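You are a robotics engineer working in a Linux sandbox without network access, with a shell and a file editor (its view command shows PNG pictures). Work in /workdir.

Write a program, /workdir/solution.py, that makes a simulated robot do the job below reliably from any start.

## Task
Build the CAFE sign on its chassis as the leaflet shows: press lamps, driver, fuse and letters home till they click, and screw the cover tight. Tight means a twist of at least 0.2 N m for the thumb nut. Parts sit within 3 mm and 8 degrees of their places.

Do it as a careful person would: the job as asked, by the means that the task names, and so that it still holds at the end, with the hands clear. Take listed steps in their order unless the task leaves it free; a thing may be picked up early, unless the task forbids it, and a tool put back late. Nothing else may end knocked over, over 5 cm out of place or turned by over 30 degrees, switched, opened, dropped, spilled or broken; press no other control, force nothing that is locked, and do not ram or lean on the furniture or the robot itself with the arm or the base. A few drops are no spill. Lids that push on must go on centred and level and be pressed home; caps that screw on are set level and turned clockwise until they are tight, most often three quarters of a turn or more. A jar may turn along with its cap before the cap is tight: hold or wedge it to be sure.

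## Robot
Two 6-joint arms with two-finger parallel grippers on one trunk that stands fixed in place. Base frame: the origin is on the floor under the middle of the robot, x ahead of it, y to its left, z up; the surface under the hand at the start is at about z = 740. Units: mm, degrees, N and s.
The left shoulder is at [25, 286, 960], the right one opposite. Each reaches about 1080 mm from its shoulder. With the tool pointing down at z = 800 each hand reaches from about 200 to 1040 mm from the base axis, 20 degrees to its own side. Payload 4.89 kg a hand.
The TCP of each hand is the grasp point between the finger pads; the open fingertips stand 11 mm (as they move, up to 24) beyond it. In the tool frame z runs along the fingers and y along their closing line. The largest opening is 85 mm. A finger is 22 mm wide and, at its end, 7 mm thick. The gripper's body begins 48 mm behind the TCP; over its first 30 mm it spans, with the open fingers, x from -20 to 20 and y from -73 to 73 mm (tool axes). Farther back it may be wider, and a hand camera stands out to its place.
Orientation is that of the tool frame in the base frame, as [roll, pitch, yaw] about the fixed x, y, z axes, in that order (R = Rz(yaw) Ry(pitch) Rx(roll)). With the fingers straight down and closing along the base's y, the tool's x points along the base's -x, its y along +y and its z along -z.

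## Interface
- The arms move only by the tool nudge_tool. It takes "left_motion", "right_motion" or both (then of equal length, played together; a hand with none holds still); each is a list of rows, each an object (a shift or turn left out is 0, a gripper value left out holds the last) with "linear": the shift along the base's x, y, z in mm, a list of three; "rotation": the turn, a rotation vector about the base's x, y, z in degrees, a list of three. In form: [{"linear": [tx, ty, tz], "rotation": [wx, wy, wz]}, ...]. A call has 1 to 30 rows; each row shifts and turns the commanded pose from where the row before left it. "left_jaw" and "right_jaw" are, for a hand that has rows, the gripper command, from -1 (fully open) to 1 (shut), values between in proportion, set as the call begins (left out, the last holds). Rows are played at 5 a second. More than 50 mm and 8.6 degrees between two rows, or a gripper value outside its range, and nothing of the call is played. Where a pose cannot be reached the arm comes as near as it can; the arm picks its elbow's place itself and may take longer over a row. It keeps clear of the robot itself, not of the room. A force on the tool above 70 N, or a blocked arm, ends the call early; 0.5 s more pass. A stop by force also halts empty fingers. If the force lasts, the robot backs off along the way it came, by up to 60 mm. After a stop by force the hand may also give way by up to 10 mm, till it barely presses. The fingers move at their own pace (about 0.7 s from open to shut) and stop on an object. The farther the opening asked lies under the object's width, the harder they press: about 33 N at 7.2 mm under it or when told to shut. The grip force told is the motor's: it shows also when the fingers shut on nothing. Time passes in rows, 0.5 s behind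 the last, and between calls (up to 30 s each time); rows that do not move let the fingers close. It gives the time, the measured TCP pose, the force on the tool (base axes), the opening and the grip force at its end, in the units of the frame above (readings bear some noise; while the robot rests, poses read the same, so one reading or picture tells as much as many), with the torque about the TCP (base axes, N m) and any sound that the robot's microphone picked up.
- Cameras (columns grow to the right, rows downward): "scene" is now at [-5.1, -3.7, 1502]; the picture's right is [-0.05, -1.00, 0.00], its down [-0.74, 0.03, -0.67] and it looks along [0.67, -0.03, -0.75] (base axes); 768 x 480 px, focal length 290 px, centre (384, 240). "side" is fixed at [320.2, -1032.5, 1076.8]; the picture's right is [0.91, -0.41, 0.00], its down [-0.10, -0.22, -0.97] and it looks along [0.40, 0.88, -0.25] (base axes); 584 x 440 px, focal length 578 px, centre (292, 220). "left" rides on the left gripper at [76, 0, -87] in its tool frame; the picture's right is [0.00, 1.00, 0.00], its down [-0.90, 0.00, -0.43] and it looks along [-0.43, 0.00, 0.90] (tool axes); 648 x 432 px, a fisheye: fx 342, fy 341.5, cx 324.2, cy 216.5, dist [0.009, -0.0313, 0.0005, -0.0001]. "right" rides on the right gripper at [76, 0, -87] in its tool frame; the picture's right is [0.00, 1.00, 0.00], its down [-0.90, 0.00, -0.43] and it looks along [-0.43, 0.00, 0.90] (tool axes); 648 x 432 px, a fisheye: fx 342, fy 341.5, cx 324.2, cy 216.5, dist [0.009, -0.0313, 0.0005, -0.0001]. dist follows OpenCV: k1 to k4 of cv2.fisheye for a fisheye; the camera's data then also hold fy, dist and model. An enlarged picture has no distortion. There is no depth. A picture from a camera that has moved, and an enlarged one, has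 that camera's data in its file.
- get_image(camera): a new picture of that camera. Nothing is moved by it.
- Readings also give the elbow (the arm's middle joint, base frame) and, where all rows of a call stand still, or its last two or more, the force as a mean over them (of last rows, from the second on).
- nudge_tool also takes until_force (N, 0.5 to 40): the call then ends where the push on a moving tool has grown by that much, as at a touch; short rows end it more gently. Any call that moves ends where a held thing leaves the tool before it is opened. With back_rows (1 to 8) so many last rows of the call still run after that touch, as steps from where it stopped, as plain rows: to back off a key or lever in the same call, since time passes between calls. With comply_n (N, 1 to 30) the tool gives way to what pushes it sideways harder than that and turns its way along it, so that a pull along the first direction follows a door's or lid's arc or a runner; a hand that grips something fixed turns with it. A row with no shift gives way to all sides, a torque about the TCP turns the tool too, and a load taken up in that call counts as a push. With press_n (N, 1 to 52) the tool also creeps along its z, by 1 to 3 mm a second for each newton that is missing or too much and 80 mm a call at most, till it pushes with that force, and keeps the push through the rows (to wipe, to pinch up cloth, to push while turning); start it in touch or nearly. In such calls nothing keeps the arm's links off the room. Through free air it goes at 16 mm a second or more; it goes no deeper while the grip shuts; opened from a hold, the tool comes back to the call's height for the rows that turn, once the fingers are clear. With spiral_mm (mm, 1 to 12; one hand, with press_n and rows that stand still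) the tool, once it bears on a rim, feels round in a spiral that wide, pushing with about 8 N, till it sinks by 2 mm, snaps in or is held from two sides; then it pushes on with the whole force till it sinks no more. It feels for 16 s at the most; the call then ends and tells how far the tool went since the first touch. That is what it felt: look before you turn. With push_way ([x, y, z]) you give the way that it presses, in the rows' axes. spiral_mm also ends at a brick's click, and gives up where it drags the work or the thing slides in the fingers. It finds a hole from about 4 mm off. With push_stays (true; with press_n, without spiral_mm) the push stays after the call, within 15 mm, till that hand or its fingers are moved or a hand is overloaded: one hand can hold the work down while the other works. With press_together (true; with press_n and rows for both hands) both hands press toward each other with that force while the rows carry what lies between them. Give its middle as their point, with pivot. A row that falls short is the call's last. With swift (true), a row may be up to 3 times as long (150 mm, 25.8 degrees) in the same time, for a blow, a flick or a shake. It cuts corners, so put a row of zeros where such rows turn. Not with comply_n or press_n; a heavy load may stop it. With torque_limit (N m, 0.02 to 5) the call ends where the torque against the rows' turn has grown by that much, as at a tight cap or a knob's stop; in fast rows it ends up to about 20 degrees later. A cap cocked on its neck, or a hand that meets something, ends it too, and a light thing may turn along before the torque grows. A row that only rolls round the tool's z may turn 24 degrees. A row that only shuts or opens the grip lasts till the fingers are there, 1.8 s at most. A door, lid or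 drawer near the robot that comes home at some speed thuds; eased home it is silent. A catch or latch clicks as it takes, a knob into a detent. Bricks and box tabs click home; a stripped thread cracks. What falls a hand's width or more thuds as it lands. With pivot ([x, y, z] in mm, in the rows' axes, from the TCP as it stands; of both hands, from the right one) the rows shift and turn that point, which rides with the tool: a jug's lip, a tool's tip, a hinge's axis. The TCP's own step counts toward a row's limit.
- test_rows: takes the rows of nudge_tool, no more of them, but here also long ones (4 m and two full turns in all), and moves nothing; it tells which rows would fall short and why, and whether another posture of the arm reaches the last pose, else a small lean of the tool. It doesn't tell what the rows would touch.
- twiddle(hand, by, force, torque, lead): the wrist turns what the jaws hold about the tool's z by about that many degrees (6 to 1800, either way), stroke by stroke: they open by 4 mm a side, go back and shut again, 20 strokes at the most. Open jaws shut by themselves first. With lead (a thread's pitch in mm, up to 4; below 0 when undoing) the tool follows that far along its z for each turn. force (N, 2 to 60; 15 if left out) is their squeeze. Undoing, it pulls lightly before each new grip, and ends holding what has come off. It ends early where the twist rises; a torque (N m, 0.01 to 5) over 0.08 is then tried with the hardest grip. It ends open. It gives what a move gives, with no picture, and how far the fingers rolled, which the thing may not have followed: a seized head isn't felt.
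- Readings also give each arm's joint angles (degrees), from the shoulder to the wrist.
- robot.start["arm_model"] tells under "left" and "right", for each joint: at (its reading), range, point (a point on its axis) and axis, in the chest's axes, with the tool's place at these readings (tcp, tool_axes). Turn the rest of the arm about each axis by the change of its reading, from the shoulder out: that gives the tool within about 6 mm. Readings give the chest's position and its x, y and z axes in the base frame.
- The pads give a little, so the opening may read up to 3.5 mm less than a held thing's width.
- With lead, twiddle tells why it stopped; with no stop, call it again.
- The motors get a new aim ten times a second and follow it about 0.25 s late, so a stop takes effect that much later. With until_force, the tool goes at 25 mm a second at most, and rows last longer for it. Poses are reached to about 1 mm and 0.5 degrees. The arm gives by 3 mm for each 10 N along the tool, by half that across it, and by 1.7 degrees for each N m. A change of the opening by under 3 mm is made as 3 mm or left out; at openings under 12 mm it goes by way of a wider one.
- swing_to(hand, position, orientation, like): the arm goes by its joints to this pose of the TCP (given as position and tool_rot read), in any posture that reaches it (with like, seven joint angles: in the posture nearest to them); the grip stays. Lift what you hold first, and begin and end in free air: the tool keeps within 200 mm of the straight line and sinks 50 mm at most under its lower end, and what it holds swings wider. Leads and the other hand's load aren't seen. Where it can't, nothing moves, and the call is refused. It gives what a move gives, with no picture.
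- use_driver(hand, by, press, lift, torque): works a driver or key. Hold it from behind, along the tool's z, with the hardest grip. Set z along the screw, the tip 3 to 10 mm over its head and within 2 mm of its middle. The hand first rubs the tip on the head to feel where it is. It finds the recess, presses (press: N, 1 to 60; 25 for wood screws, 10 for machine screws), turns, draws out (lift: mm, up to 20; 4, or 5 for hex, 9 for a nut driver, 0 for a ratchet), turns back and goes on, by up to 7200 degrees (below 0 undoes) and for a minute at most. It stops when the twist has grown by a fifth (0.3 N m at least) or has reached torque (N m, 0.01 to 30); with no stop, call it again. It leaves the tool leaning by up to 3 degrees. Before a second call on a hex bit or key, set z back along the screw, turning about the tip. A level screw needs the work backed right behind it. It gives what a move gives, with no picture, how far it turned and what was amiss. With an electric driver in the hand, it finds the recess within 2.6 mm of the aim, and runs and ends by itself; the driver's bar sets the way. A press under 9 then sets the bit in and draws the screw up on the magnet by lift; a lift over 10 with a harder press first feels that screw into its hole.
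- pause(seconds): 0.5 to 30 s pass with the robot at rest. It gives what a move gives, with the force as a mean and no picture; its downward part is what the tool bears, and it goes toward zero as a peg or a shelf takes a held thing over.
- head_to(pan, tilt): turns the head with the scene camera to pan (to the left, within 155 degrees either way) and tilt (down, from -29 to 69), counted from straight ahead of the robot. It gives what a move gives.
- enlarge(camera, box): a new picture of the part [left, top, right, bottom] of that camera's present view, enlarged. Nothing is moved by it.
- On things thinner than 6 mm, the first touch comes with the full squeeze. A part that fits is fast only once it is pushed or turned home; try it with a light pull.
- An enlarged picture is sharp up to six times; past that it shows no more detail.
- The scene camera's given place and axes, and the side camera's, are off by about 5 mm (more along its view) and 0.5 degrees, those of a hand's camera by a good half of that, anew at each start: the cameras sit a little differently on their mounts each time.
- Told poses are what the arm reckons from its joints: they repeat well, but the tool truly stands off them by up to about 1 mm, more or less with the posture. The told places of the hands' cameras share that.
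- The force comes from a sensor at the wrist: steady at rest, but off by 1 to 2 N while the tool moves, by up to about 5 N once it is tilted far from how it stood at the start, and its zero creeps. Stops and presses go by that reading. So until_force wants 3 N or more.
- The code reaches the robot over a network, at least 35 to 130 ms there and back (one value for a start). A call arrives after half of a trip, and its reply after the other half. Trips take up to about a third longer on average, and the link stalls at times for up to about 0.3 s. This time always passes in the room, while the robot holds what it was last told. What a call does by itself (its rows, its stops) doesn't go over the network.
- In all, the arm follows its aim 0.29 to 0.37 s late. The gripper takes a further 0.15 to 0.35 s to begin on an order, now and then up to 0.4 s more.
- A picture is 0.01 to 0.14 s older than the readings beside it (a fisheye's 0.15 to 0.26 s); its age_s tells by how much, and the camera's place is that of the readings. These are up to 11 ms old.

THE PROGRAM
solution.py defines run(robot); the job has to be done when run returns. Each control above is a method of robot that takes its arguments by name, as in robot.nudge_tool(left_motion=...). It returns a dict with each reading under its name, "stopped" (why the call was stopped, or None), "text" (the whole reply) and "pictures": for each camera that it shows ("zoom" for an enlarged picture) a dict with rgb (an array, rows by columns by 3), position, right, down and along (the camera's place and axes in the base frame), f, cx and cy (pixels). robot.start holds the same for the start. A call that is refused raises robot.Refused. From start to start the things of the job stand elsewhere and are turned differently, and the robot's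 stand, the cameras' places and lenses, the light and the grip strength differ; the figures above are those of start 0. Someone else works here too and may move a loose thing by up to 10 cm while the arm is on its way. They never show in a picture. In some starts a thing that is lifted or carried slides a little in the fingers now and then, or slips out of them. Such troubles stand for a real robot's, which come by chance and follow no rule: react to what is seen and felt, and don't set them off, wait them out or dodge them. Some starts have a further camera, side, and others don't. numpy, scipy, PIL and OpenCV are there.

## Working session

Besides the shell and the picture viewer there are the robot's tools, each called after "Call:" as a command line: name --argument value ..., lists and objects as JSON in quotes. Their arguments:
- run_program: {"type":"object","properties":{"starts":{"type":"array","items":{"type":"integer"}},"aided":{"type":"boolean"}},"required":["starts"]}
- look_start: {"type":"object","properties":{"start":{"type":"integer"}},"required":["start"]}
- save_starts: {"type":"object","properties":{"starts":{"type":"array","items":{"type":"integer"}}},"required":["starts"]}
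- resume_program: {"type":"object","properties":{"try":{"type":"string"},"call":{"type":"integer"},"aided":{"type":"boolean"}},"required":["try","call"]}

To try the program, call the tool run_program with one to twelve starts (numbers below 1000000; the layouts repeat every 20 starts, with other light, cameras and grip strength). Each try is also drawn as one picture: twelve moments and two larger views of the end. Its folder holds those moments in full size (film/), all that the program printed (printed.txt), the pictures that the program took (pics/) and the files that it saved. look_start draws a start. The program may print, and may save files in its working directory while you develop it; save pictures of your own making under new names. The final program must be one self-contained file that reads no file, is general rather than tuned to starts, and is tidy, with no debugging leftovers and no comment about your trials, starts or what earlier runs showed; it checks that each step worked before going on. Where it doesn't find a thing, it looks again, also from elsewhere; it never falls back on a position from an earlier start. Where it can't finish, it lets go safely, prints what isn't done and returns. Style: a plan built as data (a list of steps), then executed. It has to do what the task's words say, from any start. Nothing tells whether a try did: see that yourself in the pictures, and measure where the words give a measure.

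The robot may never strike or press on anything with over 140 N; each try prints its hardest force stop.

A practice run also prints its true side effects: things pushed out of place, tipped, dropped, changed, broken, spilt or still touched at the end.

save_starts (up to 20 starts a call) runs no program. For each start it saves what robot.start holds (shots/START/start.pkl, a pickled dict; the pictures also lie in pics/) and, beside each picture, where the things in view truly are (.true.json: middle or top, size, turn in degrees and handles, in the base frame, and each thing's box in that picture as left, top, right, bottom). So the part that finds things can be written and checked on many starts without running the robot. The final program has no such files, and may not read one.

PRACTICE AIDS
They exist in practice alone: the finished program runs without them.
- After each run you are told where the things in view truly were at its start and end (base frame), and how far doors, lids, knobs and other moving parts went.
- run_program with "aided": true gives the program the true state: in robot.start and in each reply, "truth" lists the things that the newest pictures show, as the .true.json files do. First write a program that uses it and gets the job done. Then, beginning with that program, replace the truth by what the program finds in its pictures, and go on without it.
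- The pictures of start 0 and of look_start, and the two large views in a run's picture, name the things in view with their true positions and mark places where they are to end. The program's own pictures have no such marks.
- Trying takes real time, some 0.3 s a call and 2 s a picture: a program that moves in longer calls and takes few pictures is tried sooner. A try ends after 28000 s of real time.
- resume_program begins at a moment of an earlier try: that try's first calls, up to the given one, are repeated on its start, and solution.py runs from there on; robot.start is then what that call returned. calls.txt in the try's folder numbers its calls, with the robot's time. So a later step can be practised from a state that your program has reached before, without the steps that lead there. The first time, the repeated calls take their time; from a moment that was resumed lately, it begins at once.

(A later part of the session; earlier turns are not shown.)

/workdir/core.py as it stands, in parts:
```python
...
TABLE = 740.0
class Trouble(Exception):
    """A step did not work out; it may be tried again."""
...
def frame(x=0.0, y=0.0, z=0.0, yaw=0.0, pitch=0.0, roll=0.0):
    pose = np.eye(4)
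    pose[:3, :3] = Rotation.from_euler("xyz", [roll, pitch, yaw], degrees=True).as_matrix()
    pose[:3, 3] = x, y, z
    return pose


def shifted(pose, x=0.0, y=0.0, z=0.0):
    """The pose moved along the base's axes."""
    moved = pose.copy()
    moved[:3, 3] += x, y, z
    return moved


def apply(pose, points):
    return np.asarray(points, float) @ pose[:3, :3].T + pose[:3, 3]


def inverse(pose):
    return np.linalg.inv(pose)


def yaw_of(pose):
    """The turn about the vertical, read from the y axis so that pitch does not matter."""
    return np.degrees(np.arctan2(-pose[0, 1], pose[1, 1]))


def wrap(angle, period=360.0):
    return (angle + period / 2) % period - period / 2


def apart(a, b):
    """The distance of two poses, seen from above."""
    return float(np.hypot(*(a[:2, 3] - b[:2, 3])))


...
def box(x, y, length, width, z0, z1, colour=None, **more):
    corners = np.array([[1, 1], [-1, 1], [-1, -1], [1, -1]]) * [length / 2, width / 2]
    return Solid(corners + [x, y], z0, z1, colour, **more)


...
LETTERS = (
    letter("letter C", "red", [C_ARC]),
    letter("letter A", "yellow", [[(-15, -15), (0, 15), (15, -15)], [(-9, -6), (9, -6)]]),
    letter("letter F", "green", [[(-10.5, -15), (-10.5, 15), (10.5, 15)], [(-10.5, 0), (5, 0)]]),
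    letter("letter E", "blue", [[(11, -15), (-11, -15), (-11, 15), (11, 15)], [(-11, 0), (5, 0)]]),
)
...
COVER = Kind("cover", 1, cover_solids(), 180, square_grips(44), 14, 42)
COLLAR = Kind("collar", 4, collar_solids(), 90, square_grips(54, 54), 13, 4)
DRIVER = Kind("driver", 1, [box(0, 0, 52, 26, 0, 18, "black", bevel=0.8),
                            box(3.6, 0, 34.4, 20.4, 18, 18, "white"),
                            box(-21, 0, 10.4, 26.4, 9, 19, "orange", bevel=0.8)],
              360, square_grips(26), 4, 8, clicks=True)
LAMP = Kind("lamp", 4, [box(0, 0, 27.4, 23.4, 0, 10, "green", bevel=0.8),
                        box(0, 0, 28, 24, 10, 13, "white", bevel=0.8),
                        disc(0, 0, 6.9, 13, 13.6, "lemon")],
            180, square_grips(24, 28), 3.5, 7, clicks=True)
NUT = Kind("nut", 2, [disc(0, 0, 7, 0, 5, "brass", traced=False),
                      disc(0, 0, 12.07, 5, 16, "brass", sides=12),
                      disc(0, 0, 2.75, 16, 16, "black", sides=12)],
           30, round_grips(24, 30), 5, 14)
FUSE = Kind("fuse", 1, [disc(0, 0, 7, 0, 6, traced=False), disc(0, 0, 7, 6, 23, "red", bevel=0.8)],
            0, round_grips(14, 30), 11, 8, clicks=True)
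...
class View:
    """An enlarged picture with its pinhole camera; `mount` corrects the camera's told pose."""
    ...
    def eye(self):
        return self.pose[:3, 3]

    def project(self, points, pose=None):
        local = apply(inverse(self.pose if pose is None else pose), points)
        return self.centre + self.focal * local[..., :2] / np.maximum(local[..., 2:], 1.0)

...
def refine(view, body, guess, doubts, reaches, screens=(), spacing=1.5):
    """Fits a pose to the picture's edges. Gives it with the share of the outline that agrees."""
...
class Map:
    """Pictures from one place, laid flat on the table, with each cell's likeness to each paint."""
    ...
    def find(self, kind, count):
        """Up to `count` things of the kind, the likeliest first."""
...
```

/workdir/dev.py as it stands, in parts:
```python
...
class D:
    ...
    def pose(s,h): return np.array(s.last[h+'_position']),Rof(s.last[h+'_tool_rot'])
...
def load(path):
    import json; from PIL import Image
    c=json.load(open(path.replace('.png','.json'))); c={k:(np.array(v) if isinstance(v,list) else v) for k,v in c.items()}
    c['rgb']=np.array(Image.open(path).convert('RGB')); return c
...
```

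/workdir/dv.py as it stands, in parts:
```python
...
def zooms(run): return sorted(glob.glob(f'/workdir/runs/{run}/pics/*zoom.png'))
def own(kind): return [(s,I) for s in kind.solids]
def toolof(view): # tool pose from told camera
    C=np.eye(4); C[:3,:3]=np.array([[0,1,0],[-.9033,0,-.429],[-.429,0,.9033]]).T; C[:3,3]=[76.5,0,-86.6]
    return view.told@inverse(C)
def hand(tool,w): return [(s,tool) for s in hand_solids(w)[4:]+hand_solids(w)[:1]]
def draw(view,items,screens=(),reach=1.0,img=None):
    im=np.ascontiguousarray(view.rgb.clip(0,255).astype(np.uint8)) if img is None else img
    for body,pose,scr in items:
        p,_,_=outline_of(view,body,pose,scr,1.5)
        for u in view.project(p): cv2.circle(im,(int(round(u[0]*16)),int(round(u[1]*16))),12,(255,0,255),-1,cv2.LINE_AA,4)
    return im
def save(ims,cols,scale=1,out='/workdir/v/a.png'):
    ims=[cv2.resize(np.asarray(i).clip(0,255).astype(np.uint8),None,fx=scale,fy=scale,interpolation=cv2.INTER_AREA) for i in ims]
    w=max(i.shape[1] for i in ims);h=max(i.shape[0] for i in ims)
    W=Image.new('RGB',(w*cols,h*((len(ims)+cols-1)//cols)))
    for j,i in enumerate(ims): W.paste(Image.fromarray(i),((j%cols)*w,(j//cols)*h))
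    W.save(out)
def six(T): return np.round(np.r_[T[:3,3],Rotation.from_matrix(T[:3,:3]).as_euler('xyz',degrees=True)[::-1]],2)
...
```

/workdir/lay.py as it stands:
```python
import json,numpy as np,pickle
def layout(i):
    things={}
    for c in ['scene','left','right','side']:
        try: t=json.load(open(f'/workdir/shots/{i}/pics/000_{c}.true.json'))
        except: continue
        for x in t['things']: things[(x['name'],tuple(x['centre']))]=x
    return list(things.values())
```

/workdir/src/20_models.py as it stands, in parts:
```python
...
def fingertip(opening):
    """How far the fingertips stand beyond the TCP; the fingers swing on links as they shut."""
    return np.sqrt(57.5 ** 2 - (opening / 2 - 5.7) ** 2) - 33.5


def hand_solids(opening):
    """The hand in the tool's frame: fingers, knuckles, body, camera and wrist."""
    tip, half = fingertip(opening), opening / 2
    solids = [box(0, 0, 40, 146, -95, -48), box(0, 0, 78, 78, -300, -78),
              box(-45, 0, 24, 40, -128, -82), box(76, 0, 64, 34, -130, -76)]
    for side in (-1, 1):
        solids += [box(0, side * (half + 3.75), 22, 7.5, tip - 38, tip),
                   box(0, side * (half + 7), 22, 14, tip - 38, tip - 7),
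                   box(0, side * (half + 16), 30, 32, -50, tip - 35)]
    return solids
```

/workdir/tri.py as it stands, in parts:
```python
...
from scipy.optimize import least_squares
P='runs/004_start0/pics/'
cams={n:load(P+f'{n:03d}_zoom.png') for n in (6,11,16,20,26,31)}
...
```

View /workdir/v/a.png

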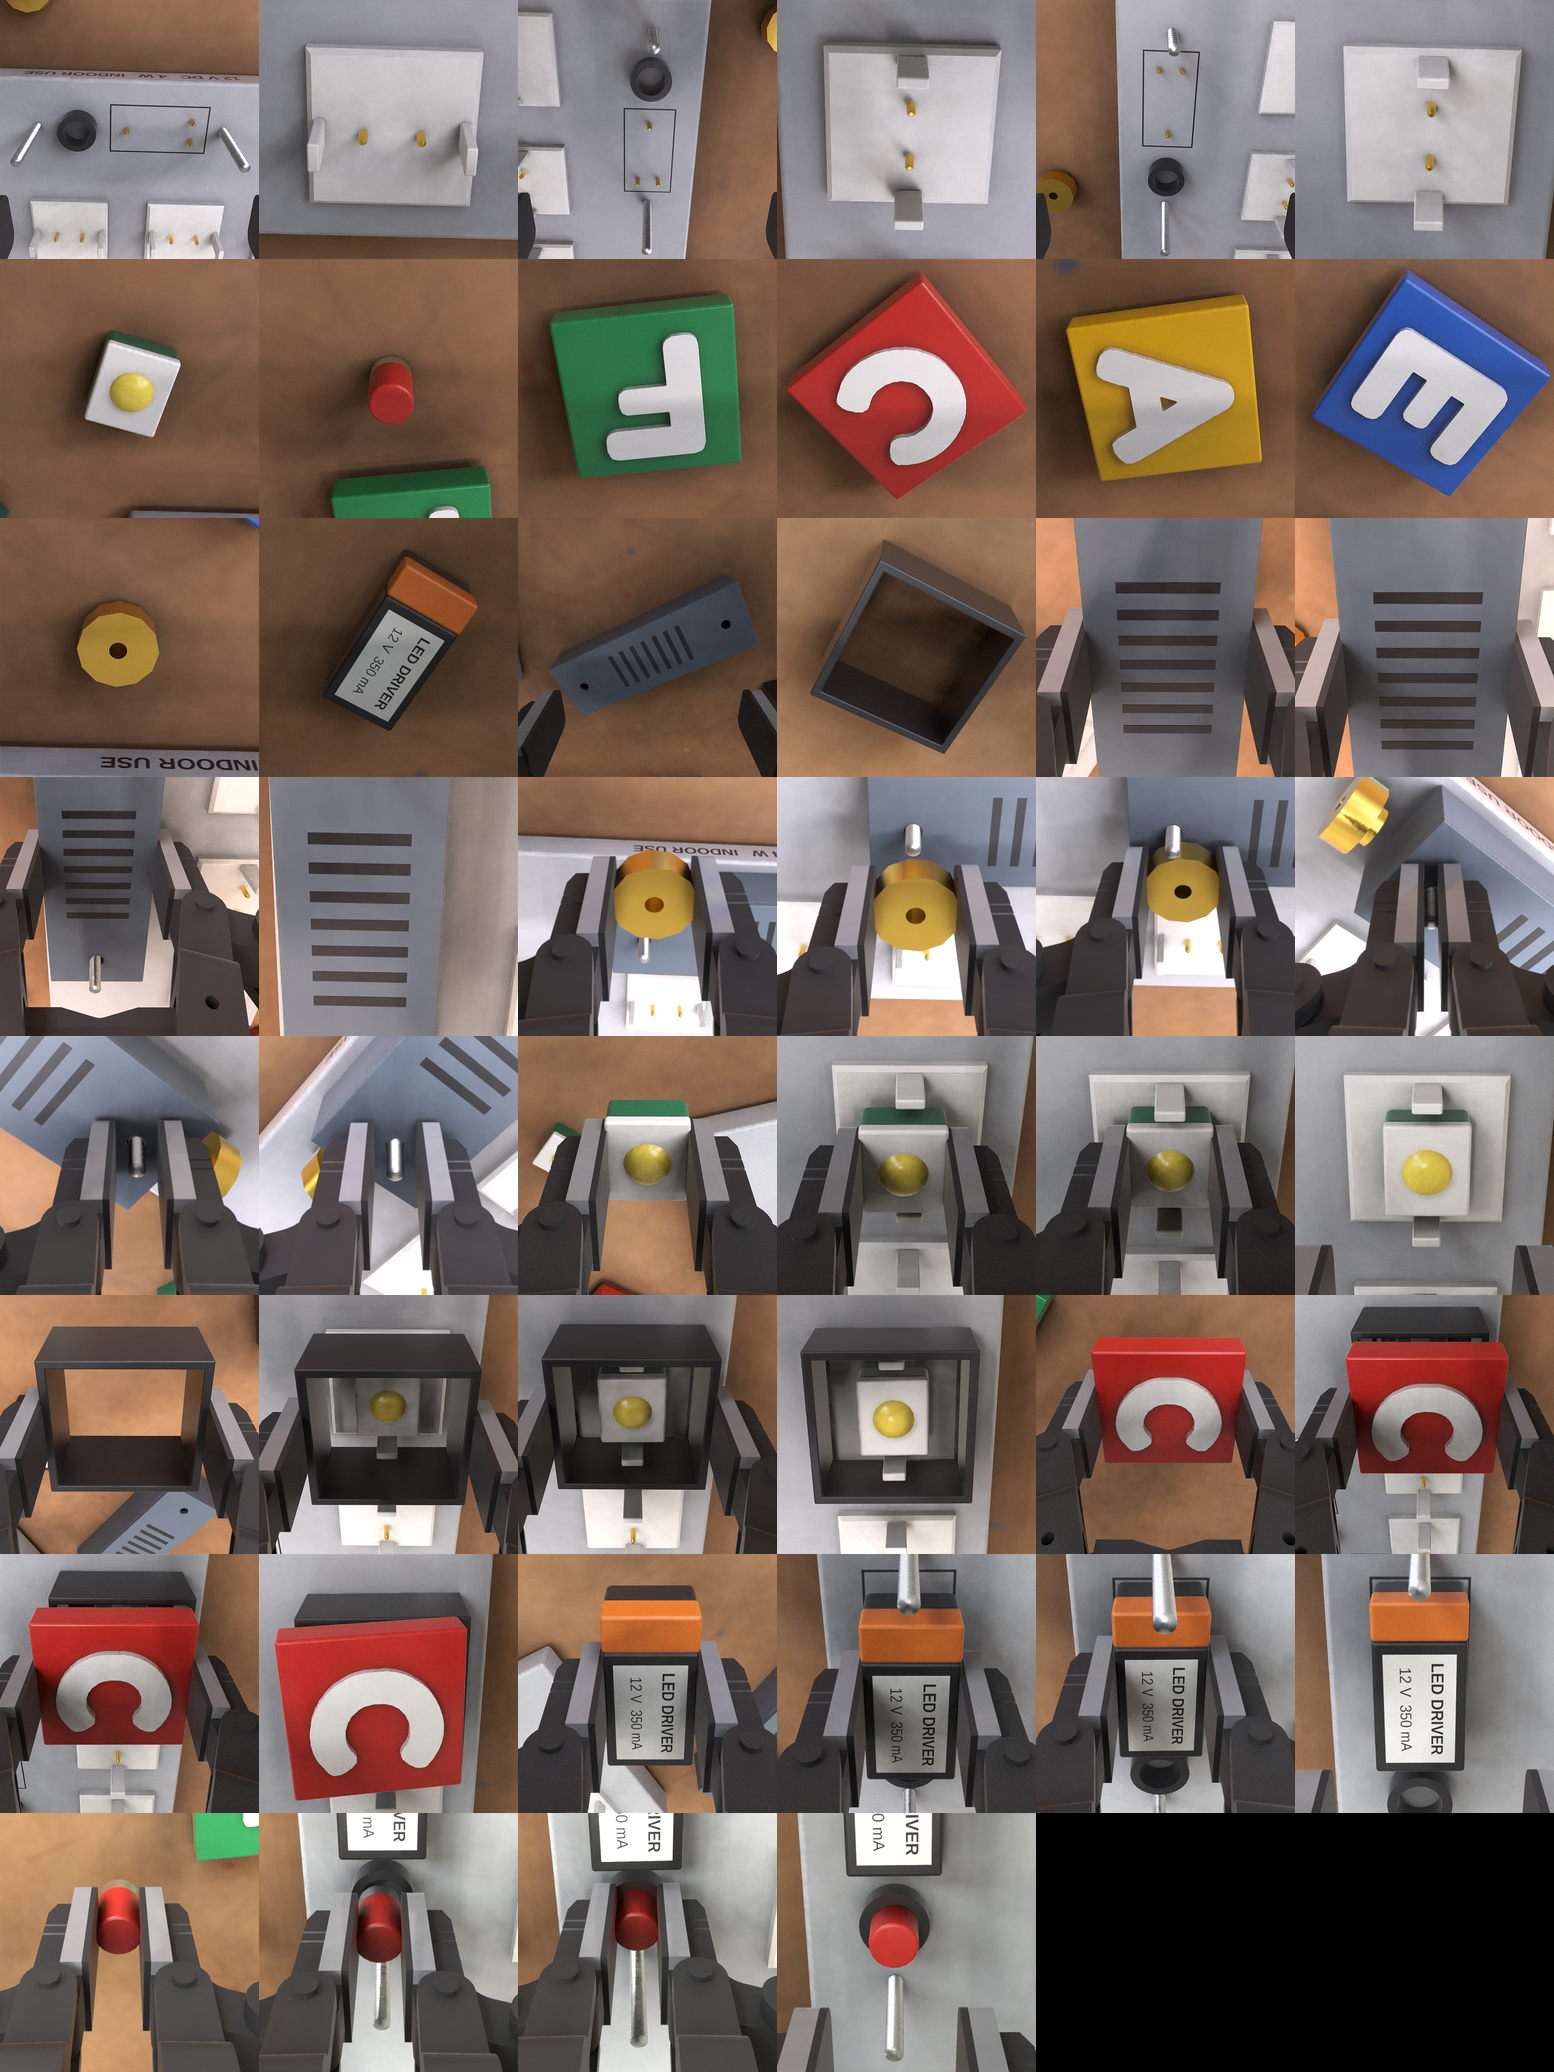

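```bash
cd /workdir; cat > t5.py <<'E'
from dv import *
np.set_printoptions(suppress=True,linewidth=150,precision=2)
Z=zooms('004_start0'); mount=frame(-0.45,-0.98,-2.16,-0.01,-0.08,-0.23)
ims=[]
for i,kind in ((6,LAMP),(7,FUSE),(8,LETTERS[2]),(9,LETTERS[0]),(10,LETTERS[1]),(11,LETTERS[3]),(12,NUT),(13,DRIVER),(14,COVER),(15,COLLAR)):
    v=View(load(Z[i]),mount); r=v.pose[:3,:3]@np.r_[(324-v.centre)/v.focal,1]; c=v.eye+r*(TABLE-v.eye[2])/r[2]
    g=np.array([[c[0]+x,c[1]+y,TABLE] for x in range(-80,80,4) for y in range(-80,80,4)])
    sc=hand(toolof(v),85)
    m=Map([v],c[:2]-100,c[:2]+100,1.0,g,sc); f=m.find(kind,1)
    if not f: print('none',kind.name); continue
    p,q=refine(v,own(kind),f[0].pose,[3,3,2,3 if kind.period else .001,.2,.2],(1.5,1,.6),sc,1.0)
    print(kind.name,round(f[0].score,2),six(f[0].pose),six(p),round(q,2))
    im=draw(v,[(own(kind),p,sc)]); u=v.project(p[:3,3]+[0,0,kind.height/2]); h=int(v.focal*(kind.radius+8)/np.linalg.norm(v.eye-p[:3,3]))
    ims.append(cv2.warpAffine(im,np.array([[1,0,h-u[0]],[0,1,h-u[1]]])*250/h,(500,500)))
save(ims,4,.9)
E
python t5.py
```

```text
lamp 0.79 [ 616.66 -273.39  740.    162.83    0.      0.  ] [ 616.14 -273.42  741.2   163.02    0.      0.01] 0.82
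fuse 0.86 [ 660.02 -432.46  740.      0.      0.      0.  ] [ 660.22 -432.48  739.59    0.      0.01   -0.01] 1.0
letter F 0.86 [ 722.21 -423.09  740.    -83.72    0.      0.  ] [ 722.38 -423.1   739.62  -83.76   -0.03    0.01] 1.0
letter C 0.88 [ 813.11 -356.28  740.    -50.28    0.      0.  ] [ 813.17 -356.28  739.87  -50.28   -0.02   -0.  ] 1.0
letter A 0.86 [ 752.8  -586.69  740.      8.03    0.      0.  ] [ 752.88 -586.7   739.82    8.01    0.02   -0.03] 1.0
letter E 0.83 [ 555.64 -132.66  740.    -34.02    0.      0.  ] [ 555.47 -132.89  739.99  -34.18    0.      0.01] 0.98
nut 0.74 [ 627.37 -171.38  740.     10.62    0.      0.  ] [ 626.34 -171.34  742.43   10.98   -0.01   -0.  ] 1.0
driver 0.79 [663.11 110.74 740.   -30.38   0.     0.  ] [663.43 110.82 738.75 -30.7    0.05  -0.07] 0.66
cover 0.88 [786.78 133.41 740.   116.11   0.     0.  ] [787.65 133.39 738.08 116.31   0.03  -0.06] 1.0
collar 0.66 [617.31 209.66 740.    61.36   0.     0.  ] [618.51 210.   737.83  61.75  -0.05  -0.12] 0.59
```

View /workdir/v/a.png

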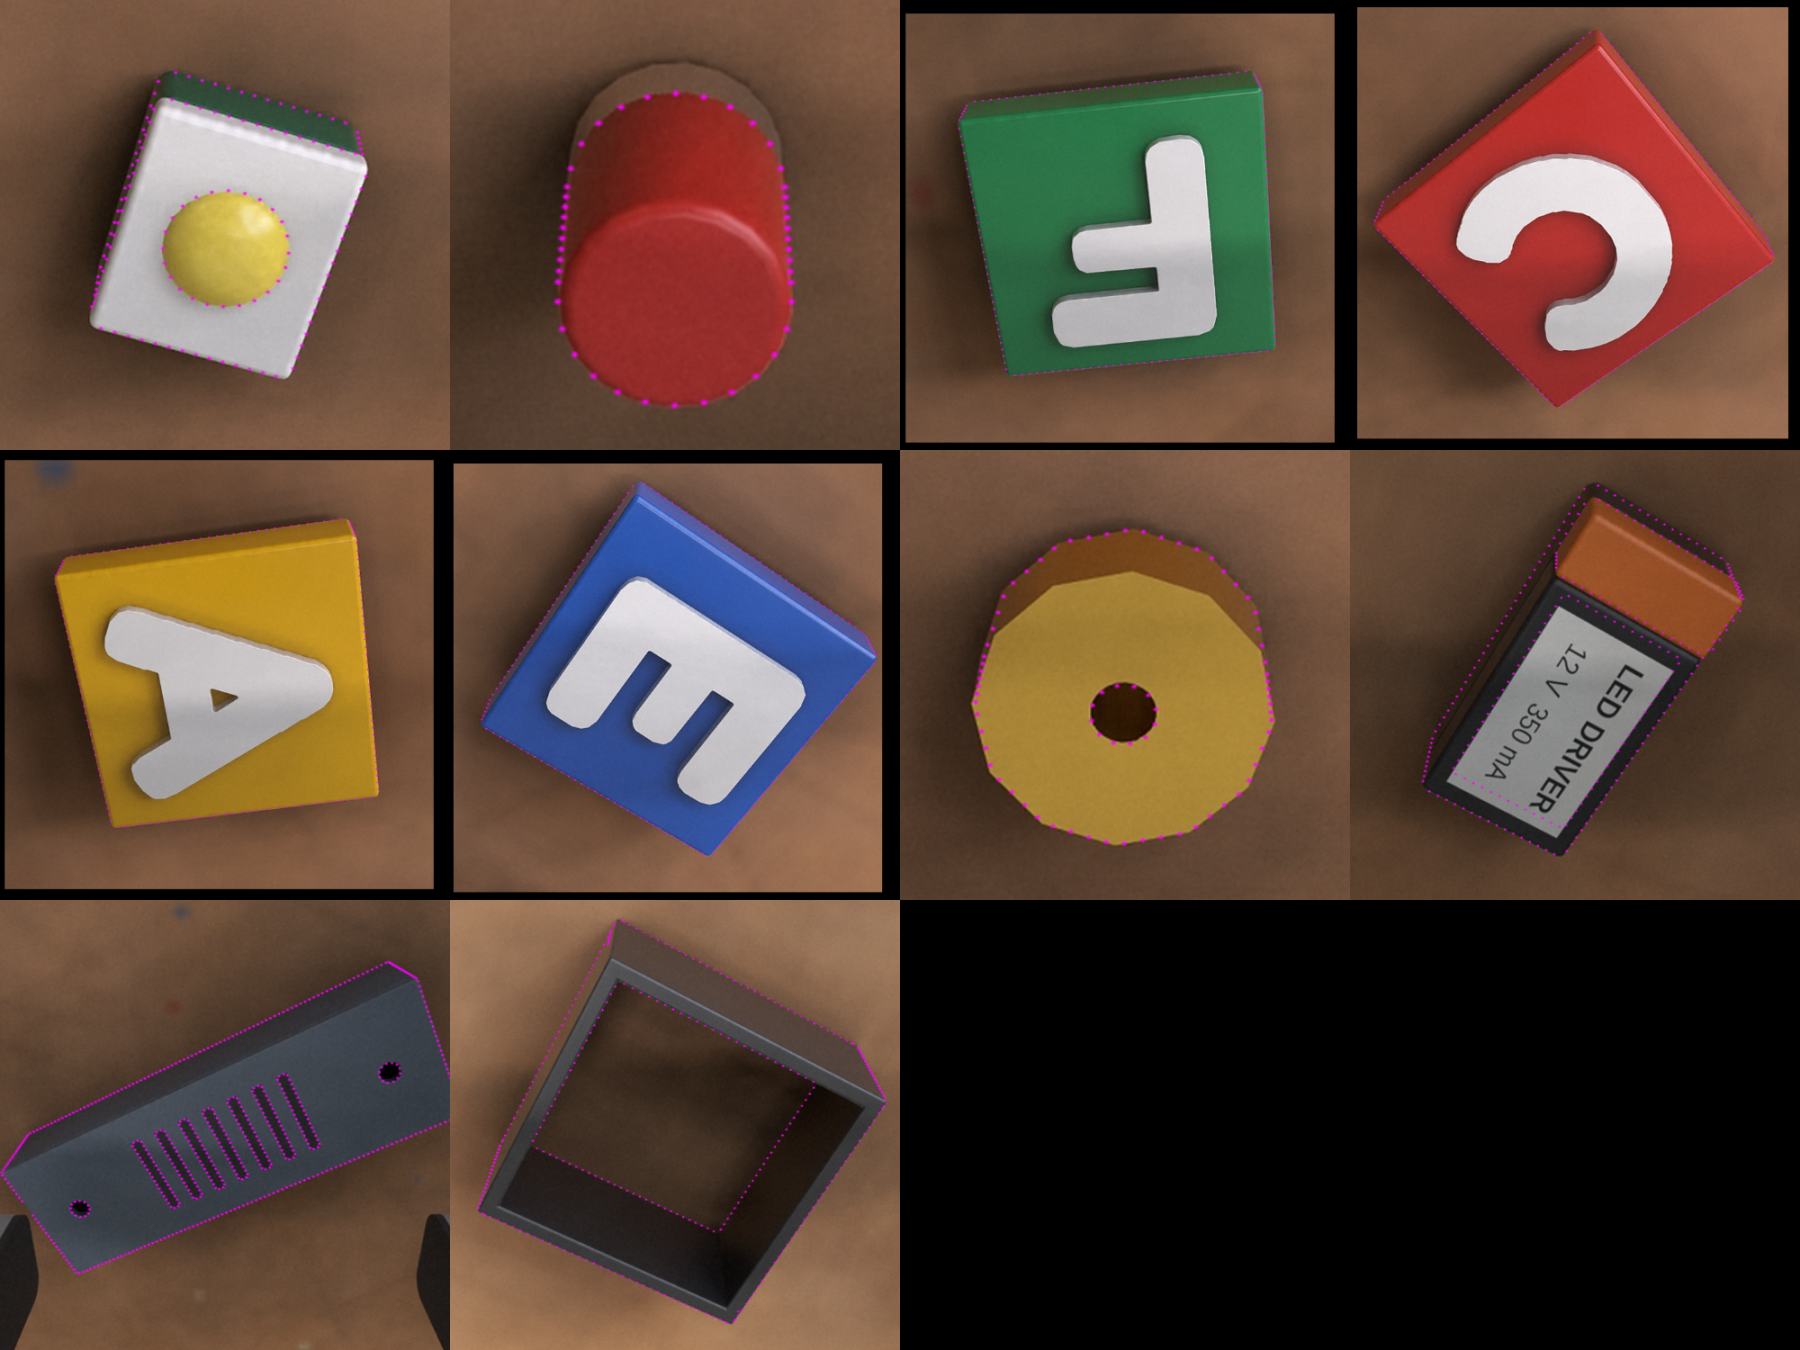

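```bash
cd /workdir; cat > src/40_arms.py <<'E'
# ---------------------------------------------------------------- arms

DOWN = frame(yaw=180, roll=180)    # fingers down, camera toward the robot
UPPER_ARM, FOREARM, WRIST_AHEAD, WRIST_ASIDE, HAND_LENGTH = 425.0, 392.0, 100.0, 134.0, 242.0
GIVE = 0.3                         # mm that the arm yields to each newton along the tool
WIDE_BOX = [74, 0, 574, 432]
STILL = {"linear": [0.0, 0.0, 0.0]}


class Slipped(Trouble):
    """The part has left the fingers."""


@dataclass
class Posture:
    spare: float         # reach left over
    heading: float
    roll: float          # of the last joint; 0 has the camera toward the robot
    joints: np.ndarray   # places of the wrist's joints


@dataclass
class Load:
    """What a hand holds. `pose` is the part's, in the tool's frame."""
    kind: Kind
    pose: np.ndarray
    width: float


class Arm:
    """One arm with its gripper and camera."""

    def __init__(self, robot, side, readings):
        self.robot, self.side, self.readings = robot, side, readings
        self.sign = 1 if side == "left" else -1
        self.base = np.add(readings["chest position"], readings["arm_model"][side]["point"][0])
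        self.rest = frame(380, self.sign * 380, 1150) @ DOWN
        self.lens = readings["pictures"][side]
        self.camera = inverse(self.pose) @ View(self.lens).told
        self.mount = np.eye(4)
        self.load = None
        self.sounds = []

    @property
    def pose(self):
        return frame(*self.readings[self.side + "_position"], *self.readings[self.side + "_tool_rot"][::-1])

    @property
    def opening(self):
        return self.readings[self.side + "_gripper_width"]

    @property
    def push(self):
        """The upward force on the tool."""
        return self.readings[self.side + "_ft_force"][2]

    @property
    def twist(self):
        """The torque on the tool about the vertical."""
        return self.readings[self.side + "_ft_torque"][2]

    @property
    def body(self):
        return [(solid, self.pose) for solid in hand_solids(self.opening)]

    @property
    def fingers(self):
        """What of the hand its own camera can see."""
        return self.body[3:]

    def posture(self, pose):
        wrist = pose[:3, 3] - HAND_LENGTH * pose[:3, 2]
        x, y, _ = wrist - self.base
        heading = np.arctan2(y, x) + self.sign * np.arcsin(min(1.0, WRIST_ASIDE / np.hypot(x, y)))
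        across = np.array([-np.sin(heading), np.cos(heading), 0])
        ahead = np.cross(pose[:3, 2], across)
        ahead /= np.linalg.norm(ahead)
        bend = wrist - WRIST_AHEAD * ahead + self.sign * WRIST_ASIDE * across
        roll = np.degrees(np.arctan2(-ahead @ pose[:3, 1], -ahead @ pose[:3, 0]))
        spare = UPPER_ARM + FOREARM - np.linalg.norm(bend - self.base)
        return Posture(spare, np.degrees(heading), roll, np.array([wrist, bend]))

    def unfold(self, pose):
        """The pose as place, lean and spin, with the spin counted as the wrist has to turn."""
        lean = Rotation.align_vectors([-pose[:3, 2]], [[0, 0, 1]])[0]
        posture = self.posture(pose)
        near = posture.heading + posture.roll
        spin = near + wrap(yaw_of(lean.inv().as_matrix() @ pose[:3, :3]) - near)
        return np.r_[pose[:3, 3], lean.as_rotvec(degrees=True), spin]

    def path(self, start, goal, pace):
        """Poses on the straight way, at most `pace` mm and 8 degrees apart."""
        a, b = self.unfold(start), self.unfold(goal)
        turn = np.linalg.norm((b - a)[3:6]) + abs((b - a)[6])
        count = int(max(np.linalg.norm((b - a)[:3]) / pace, turn / 8)) + 1
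        poses = []
        for state in np.linspace(a, b, count + 1):
            pose = frame(*state[:3], state[6]) @ DOWN
            pose[:3, :3] = Rotation.from_rotvec(state[3:6], degrees=True).as_matrix() @ pose[:3, :3]
            poses.append(pose)
        return poses

    def play(self, rows, opening=None, **options):
        """Plays the rows; tells whether they were stopped."""
        if opening is not None:
            options[self.side + "_jaw"] = float(np.clip(1 - 2 * opening / 85, -1, 1))
        for first in range(0, len(rows), 30):
            reply = self.robot.nudge_tool(**{self.side + "_motion": rows[first:first + 30]}, **options)
            log_call(self, rows, options, reply)  #dbg
            self.readings.update(reply)
            self.sounds.append(reply.get("heard", ""))
            if self.load and self.opening < self.load.width - 5:
                self.load = None
                raise Slipped("the part slipped out of the fingers")
            if reply["stopped"]:
                return True
        return False

    def step(self, goal, pace=45.0, **options):
        """One straight move from where the tool stands; tells whether it was stopped."""
        poses = self.path(self.pose, goal, pace)
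        rows = [{"linear": (b - a)[:3, 3].tolist(),
                 "rotation": Rotation.from_matrix(b[:3, :3] @ a[:3, :3].T).as_rotvec(degrees=True).tolist()}
                for a, b in zip(poses, poses[1:])]
        return self.play(rows, **options)

    def move(self, goal, within=2.5, **options):
        """Goes to the goal through free air."""
        for _ in range(4):
            if self.step(goal, **options):
                raise Trouble(f"the {self.side} arm was stopped: {self.readings['stopped']}")
            miss = inverse(goal) @ self.pose
            off, askew = np.linalg.norm(miss[:3, 3]), np.degrees(Rotation.from_matrix(miss[:3, :3]).magnitude())
            if off < within and askew < max(within, 0.6):
                return
        if off > 3:
            raise Trouble(f"the {self.side} arm does not reach its goal")

    def lower(self, goal, pace=5.0, force=5.0):
        """Goes down to the goal unless it touches something first; tells whether it did."""
        return self.step(goal, pace, until_force=force)

    def rise(self, height):
        """Goes straight up till the TCP is at that height, as far as the arm reaches."""
        goal = shifted(self.pose, z=height - self.pose[2, 3])
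        while goal[2, 3] > self.pose[2, 3] + 1 and self.posture(goal).spare < 3:
            goal = shifted(goal, z=-5)
        if goal[2, 3] > self.pose[2, 3] + 1:
            self.move(goal, within=4.0, pace=30.0)

    def relax(self, zero):
        """Takes the push off the tool without leaving what it presses on."""
        for _ in range(3):
            if self.push - zero > 2.5:
                self.play([{"linear": [0, 0, GIVE * (self.push - zero - 1)]}])

    def shut(self):
        self.play([STILL], opening=0)

    def let_go(self):
        self.load = None
        self.play([STILL], opening=self.opening + 8)

    def look(self, point=None, radius=None):
        """A picture of all that the hand's camera sees, or of a point's surroundings."""
        area = WIDE_BOX
        if point is not None:
            x, y, z = apply(inverse(self.pose @ self.camera), point)
            angle = np.arctan2(np.hypot(x, y), z) * np.array([x, y]) / (np.hypot(x, y) + 1e-9)
            half = np.clip(self.lens["f"] * radius / np.linalg.norm([x, y, z]), 54, 216)
            middle = np.clip([self.lens["cx"], self.lens["cy"]] + self.lens["f"] * angle, half, np.array([648, 432]) - half)
            area = [int(edge) for edge in (*(middle - half), *(middle + half))]
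        return View(self.robot.enlarge(camera=self.side, box=area)["pictures"]["zoom"], self.mount)


E
python - <<'E'
s=open('/workdir/src/20_models.py').read()
a=s.index('def hand_solids')
s=s[:a]+'''def hand_solids(opening):
    """The hand in the tool's frame: wrist, camera and its counterweight, then body, fingers and knuckles."""
    tip, half = fingertip(opening), opening / 2
    solids = [box(0, 0, 78, 78, -300, -78), box(76, 0, 64, 34, -130, -76), box(-45, 0, 24, 40, -128, -82),
              box(0, 0, 40, 146, -95, -48)]
    for side in (-1, 1):
        solids += [box(0, side * (half + 3.75), 22, 7.5, tip - 38, tip),
                   box(0, side * (half + 7), 22, 14, tip - 38, tip - 7),
                   box(0, side * (half + 16), 30, 32, -50, tip - 35)]
    return solids


'''
open('/workdir/src/20_models.py','w').write(s)
s=open('/workdir/dv.py').read()
s=s.replace("hand_solids(w)[4:]+hand_solids(w)[:1]","hand_solids(w)[3:]")
open('/workdir/dv.py','w').write(s)
E
grep -n "stop\|heard" runs/008_start60/printed.txt | cut -c1-330 | head -40
```

```text
2:grip lamp m t 9.5 [617.8, -274.8, 767.3] [180.0, 0.1, 163.2] F [-0.1, 0.2, 0.1] T [-0.02, 0.0, 0.02] w 24.0 30.4 stop None {}
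3:hover t 15.1 [776.7, -13.7, 804.0] [180.0, 0.1, 88.3] F [0.3, 0.0, 0.7] T [0.02, 0.05, 0.01] w 24.0 29.8 stop None {}
5:spiral t 22.4 [778.4, -15.4, 794.3] [179.8, 0.0, 88.3] F [-0.2, -0.7, 4.9] T [-0.01, 0.09, -0.01] w 24.0 29.6 stop stopped in row 2 (right hand): it sank and bears again, or is held from two sides; the commanded pose is now the measured one {'the right tool went since the first touch': [1.8, -1.6, -7.1], 'heard': 'snap'}
6:press t 24.3 [778.5, -15.3, 794.3] [179.6, 0.0, 88.4] F [-6.1, -3.7, 24.3] T [-0.05, 0.25, 0.03] w 24.0 29.6 stop None {}
7: t 26.7 [778.5, -15.3, 794.3] [179.8, 0.0, 88.3] F [0.5, 0.2, 0.1] T [0.0, 0.08, 0.01] w 35.6 0.1 stop None {}
8:grip collar t 39.6 [619.4, 207.0, 774.5] [-180.0, 0.0, 152.0] F [-0.2, -0.5, 1.2] T [0.06, -0.02, 0.0] w 54.0 29.2 stop None {}
9:hover t 44.9 [779.1, -16.1, 807.0] [-179.9, -0.1, 88.5] F [-0.2, -0.8, 0.7] T [0.11, -0.03, 0.0] w 54.0 29.4 stop None {}
11:spiral t 54.0 [774.3, -14.8, 796.6] [-179.9, -0.1, 88.7] F [0.2, -0.6, 1.9] T [0.11, 0.02, 0.0] w 54.0 30.0 stop stopped in row 2 (left hand): it sank and bears again, or is held from two sides; the commanded pose is now the measured one {'the left tool went since the first touch': [-4.7, 1.4, -3.6]}
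12:press t 55.8 [774.4, -14.8, 796.6] [-179.8, -0.1, 88.6] F [-2.7, 1.3, 13.0] T [0.14, 0.25, 0.0] w 54.0 30.2 stop None {}
13: t 57.8 [774.3, -14.8, 796.6] [-179.9, -0.1, 88.6] F [0.1, -0.3, 0.1] T [0.05, 0.02, 0.0] w 65.9 0.2 stop None {}
14:grip face t 72.2 [814.9, -357.6, 760.6] [179.9, 0.2, 130.1] F [-1.5, -0.2, 8.4] T [0.05, 0.1, -0.01] w 54.0 29.8 stop None {}
15:hover t 77.6 [776.7, -15.4, 811.9] [179.8, 0.1, 88.5] F [0.5, 0.1, 0.0] T [0.01, 0.07, 0.02] w 54.0 29.5 stop None {}
17:spiral t 95.1 [770.9, -15.7, 810.7] [180.0, 0.2, 89.4] F [1.1, 0.0, 1.6] T [0.03, 0.12, 0.0] w 54.0 29.5 stop stopped in row 2 (right hand): it sank and bears again, or is held from two sides; the commanded pose is now the measured one {'the right tool went since the first touch': [-6.0, -0.3, 0.1]}
18:press t 96.9 [771.3, -15.4, 810.4] [-179.9, 0.2, 89.4] F [-4.3, -3.0, 24.0] T [-0.01, 0.43, 0.0] w 54.0 29.6 stop None {}
19: t 99.4 [771.4, -15.4, 810.6] [180.0, 0.2, 89.4] F [0.5, 0.1, 0.0] T [0.02, 0.05, 0.01] w 66.4 0.1 stop None {}
```

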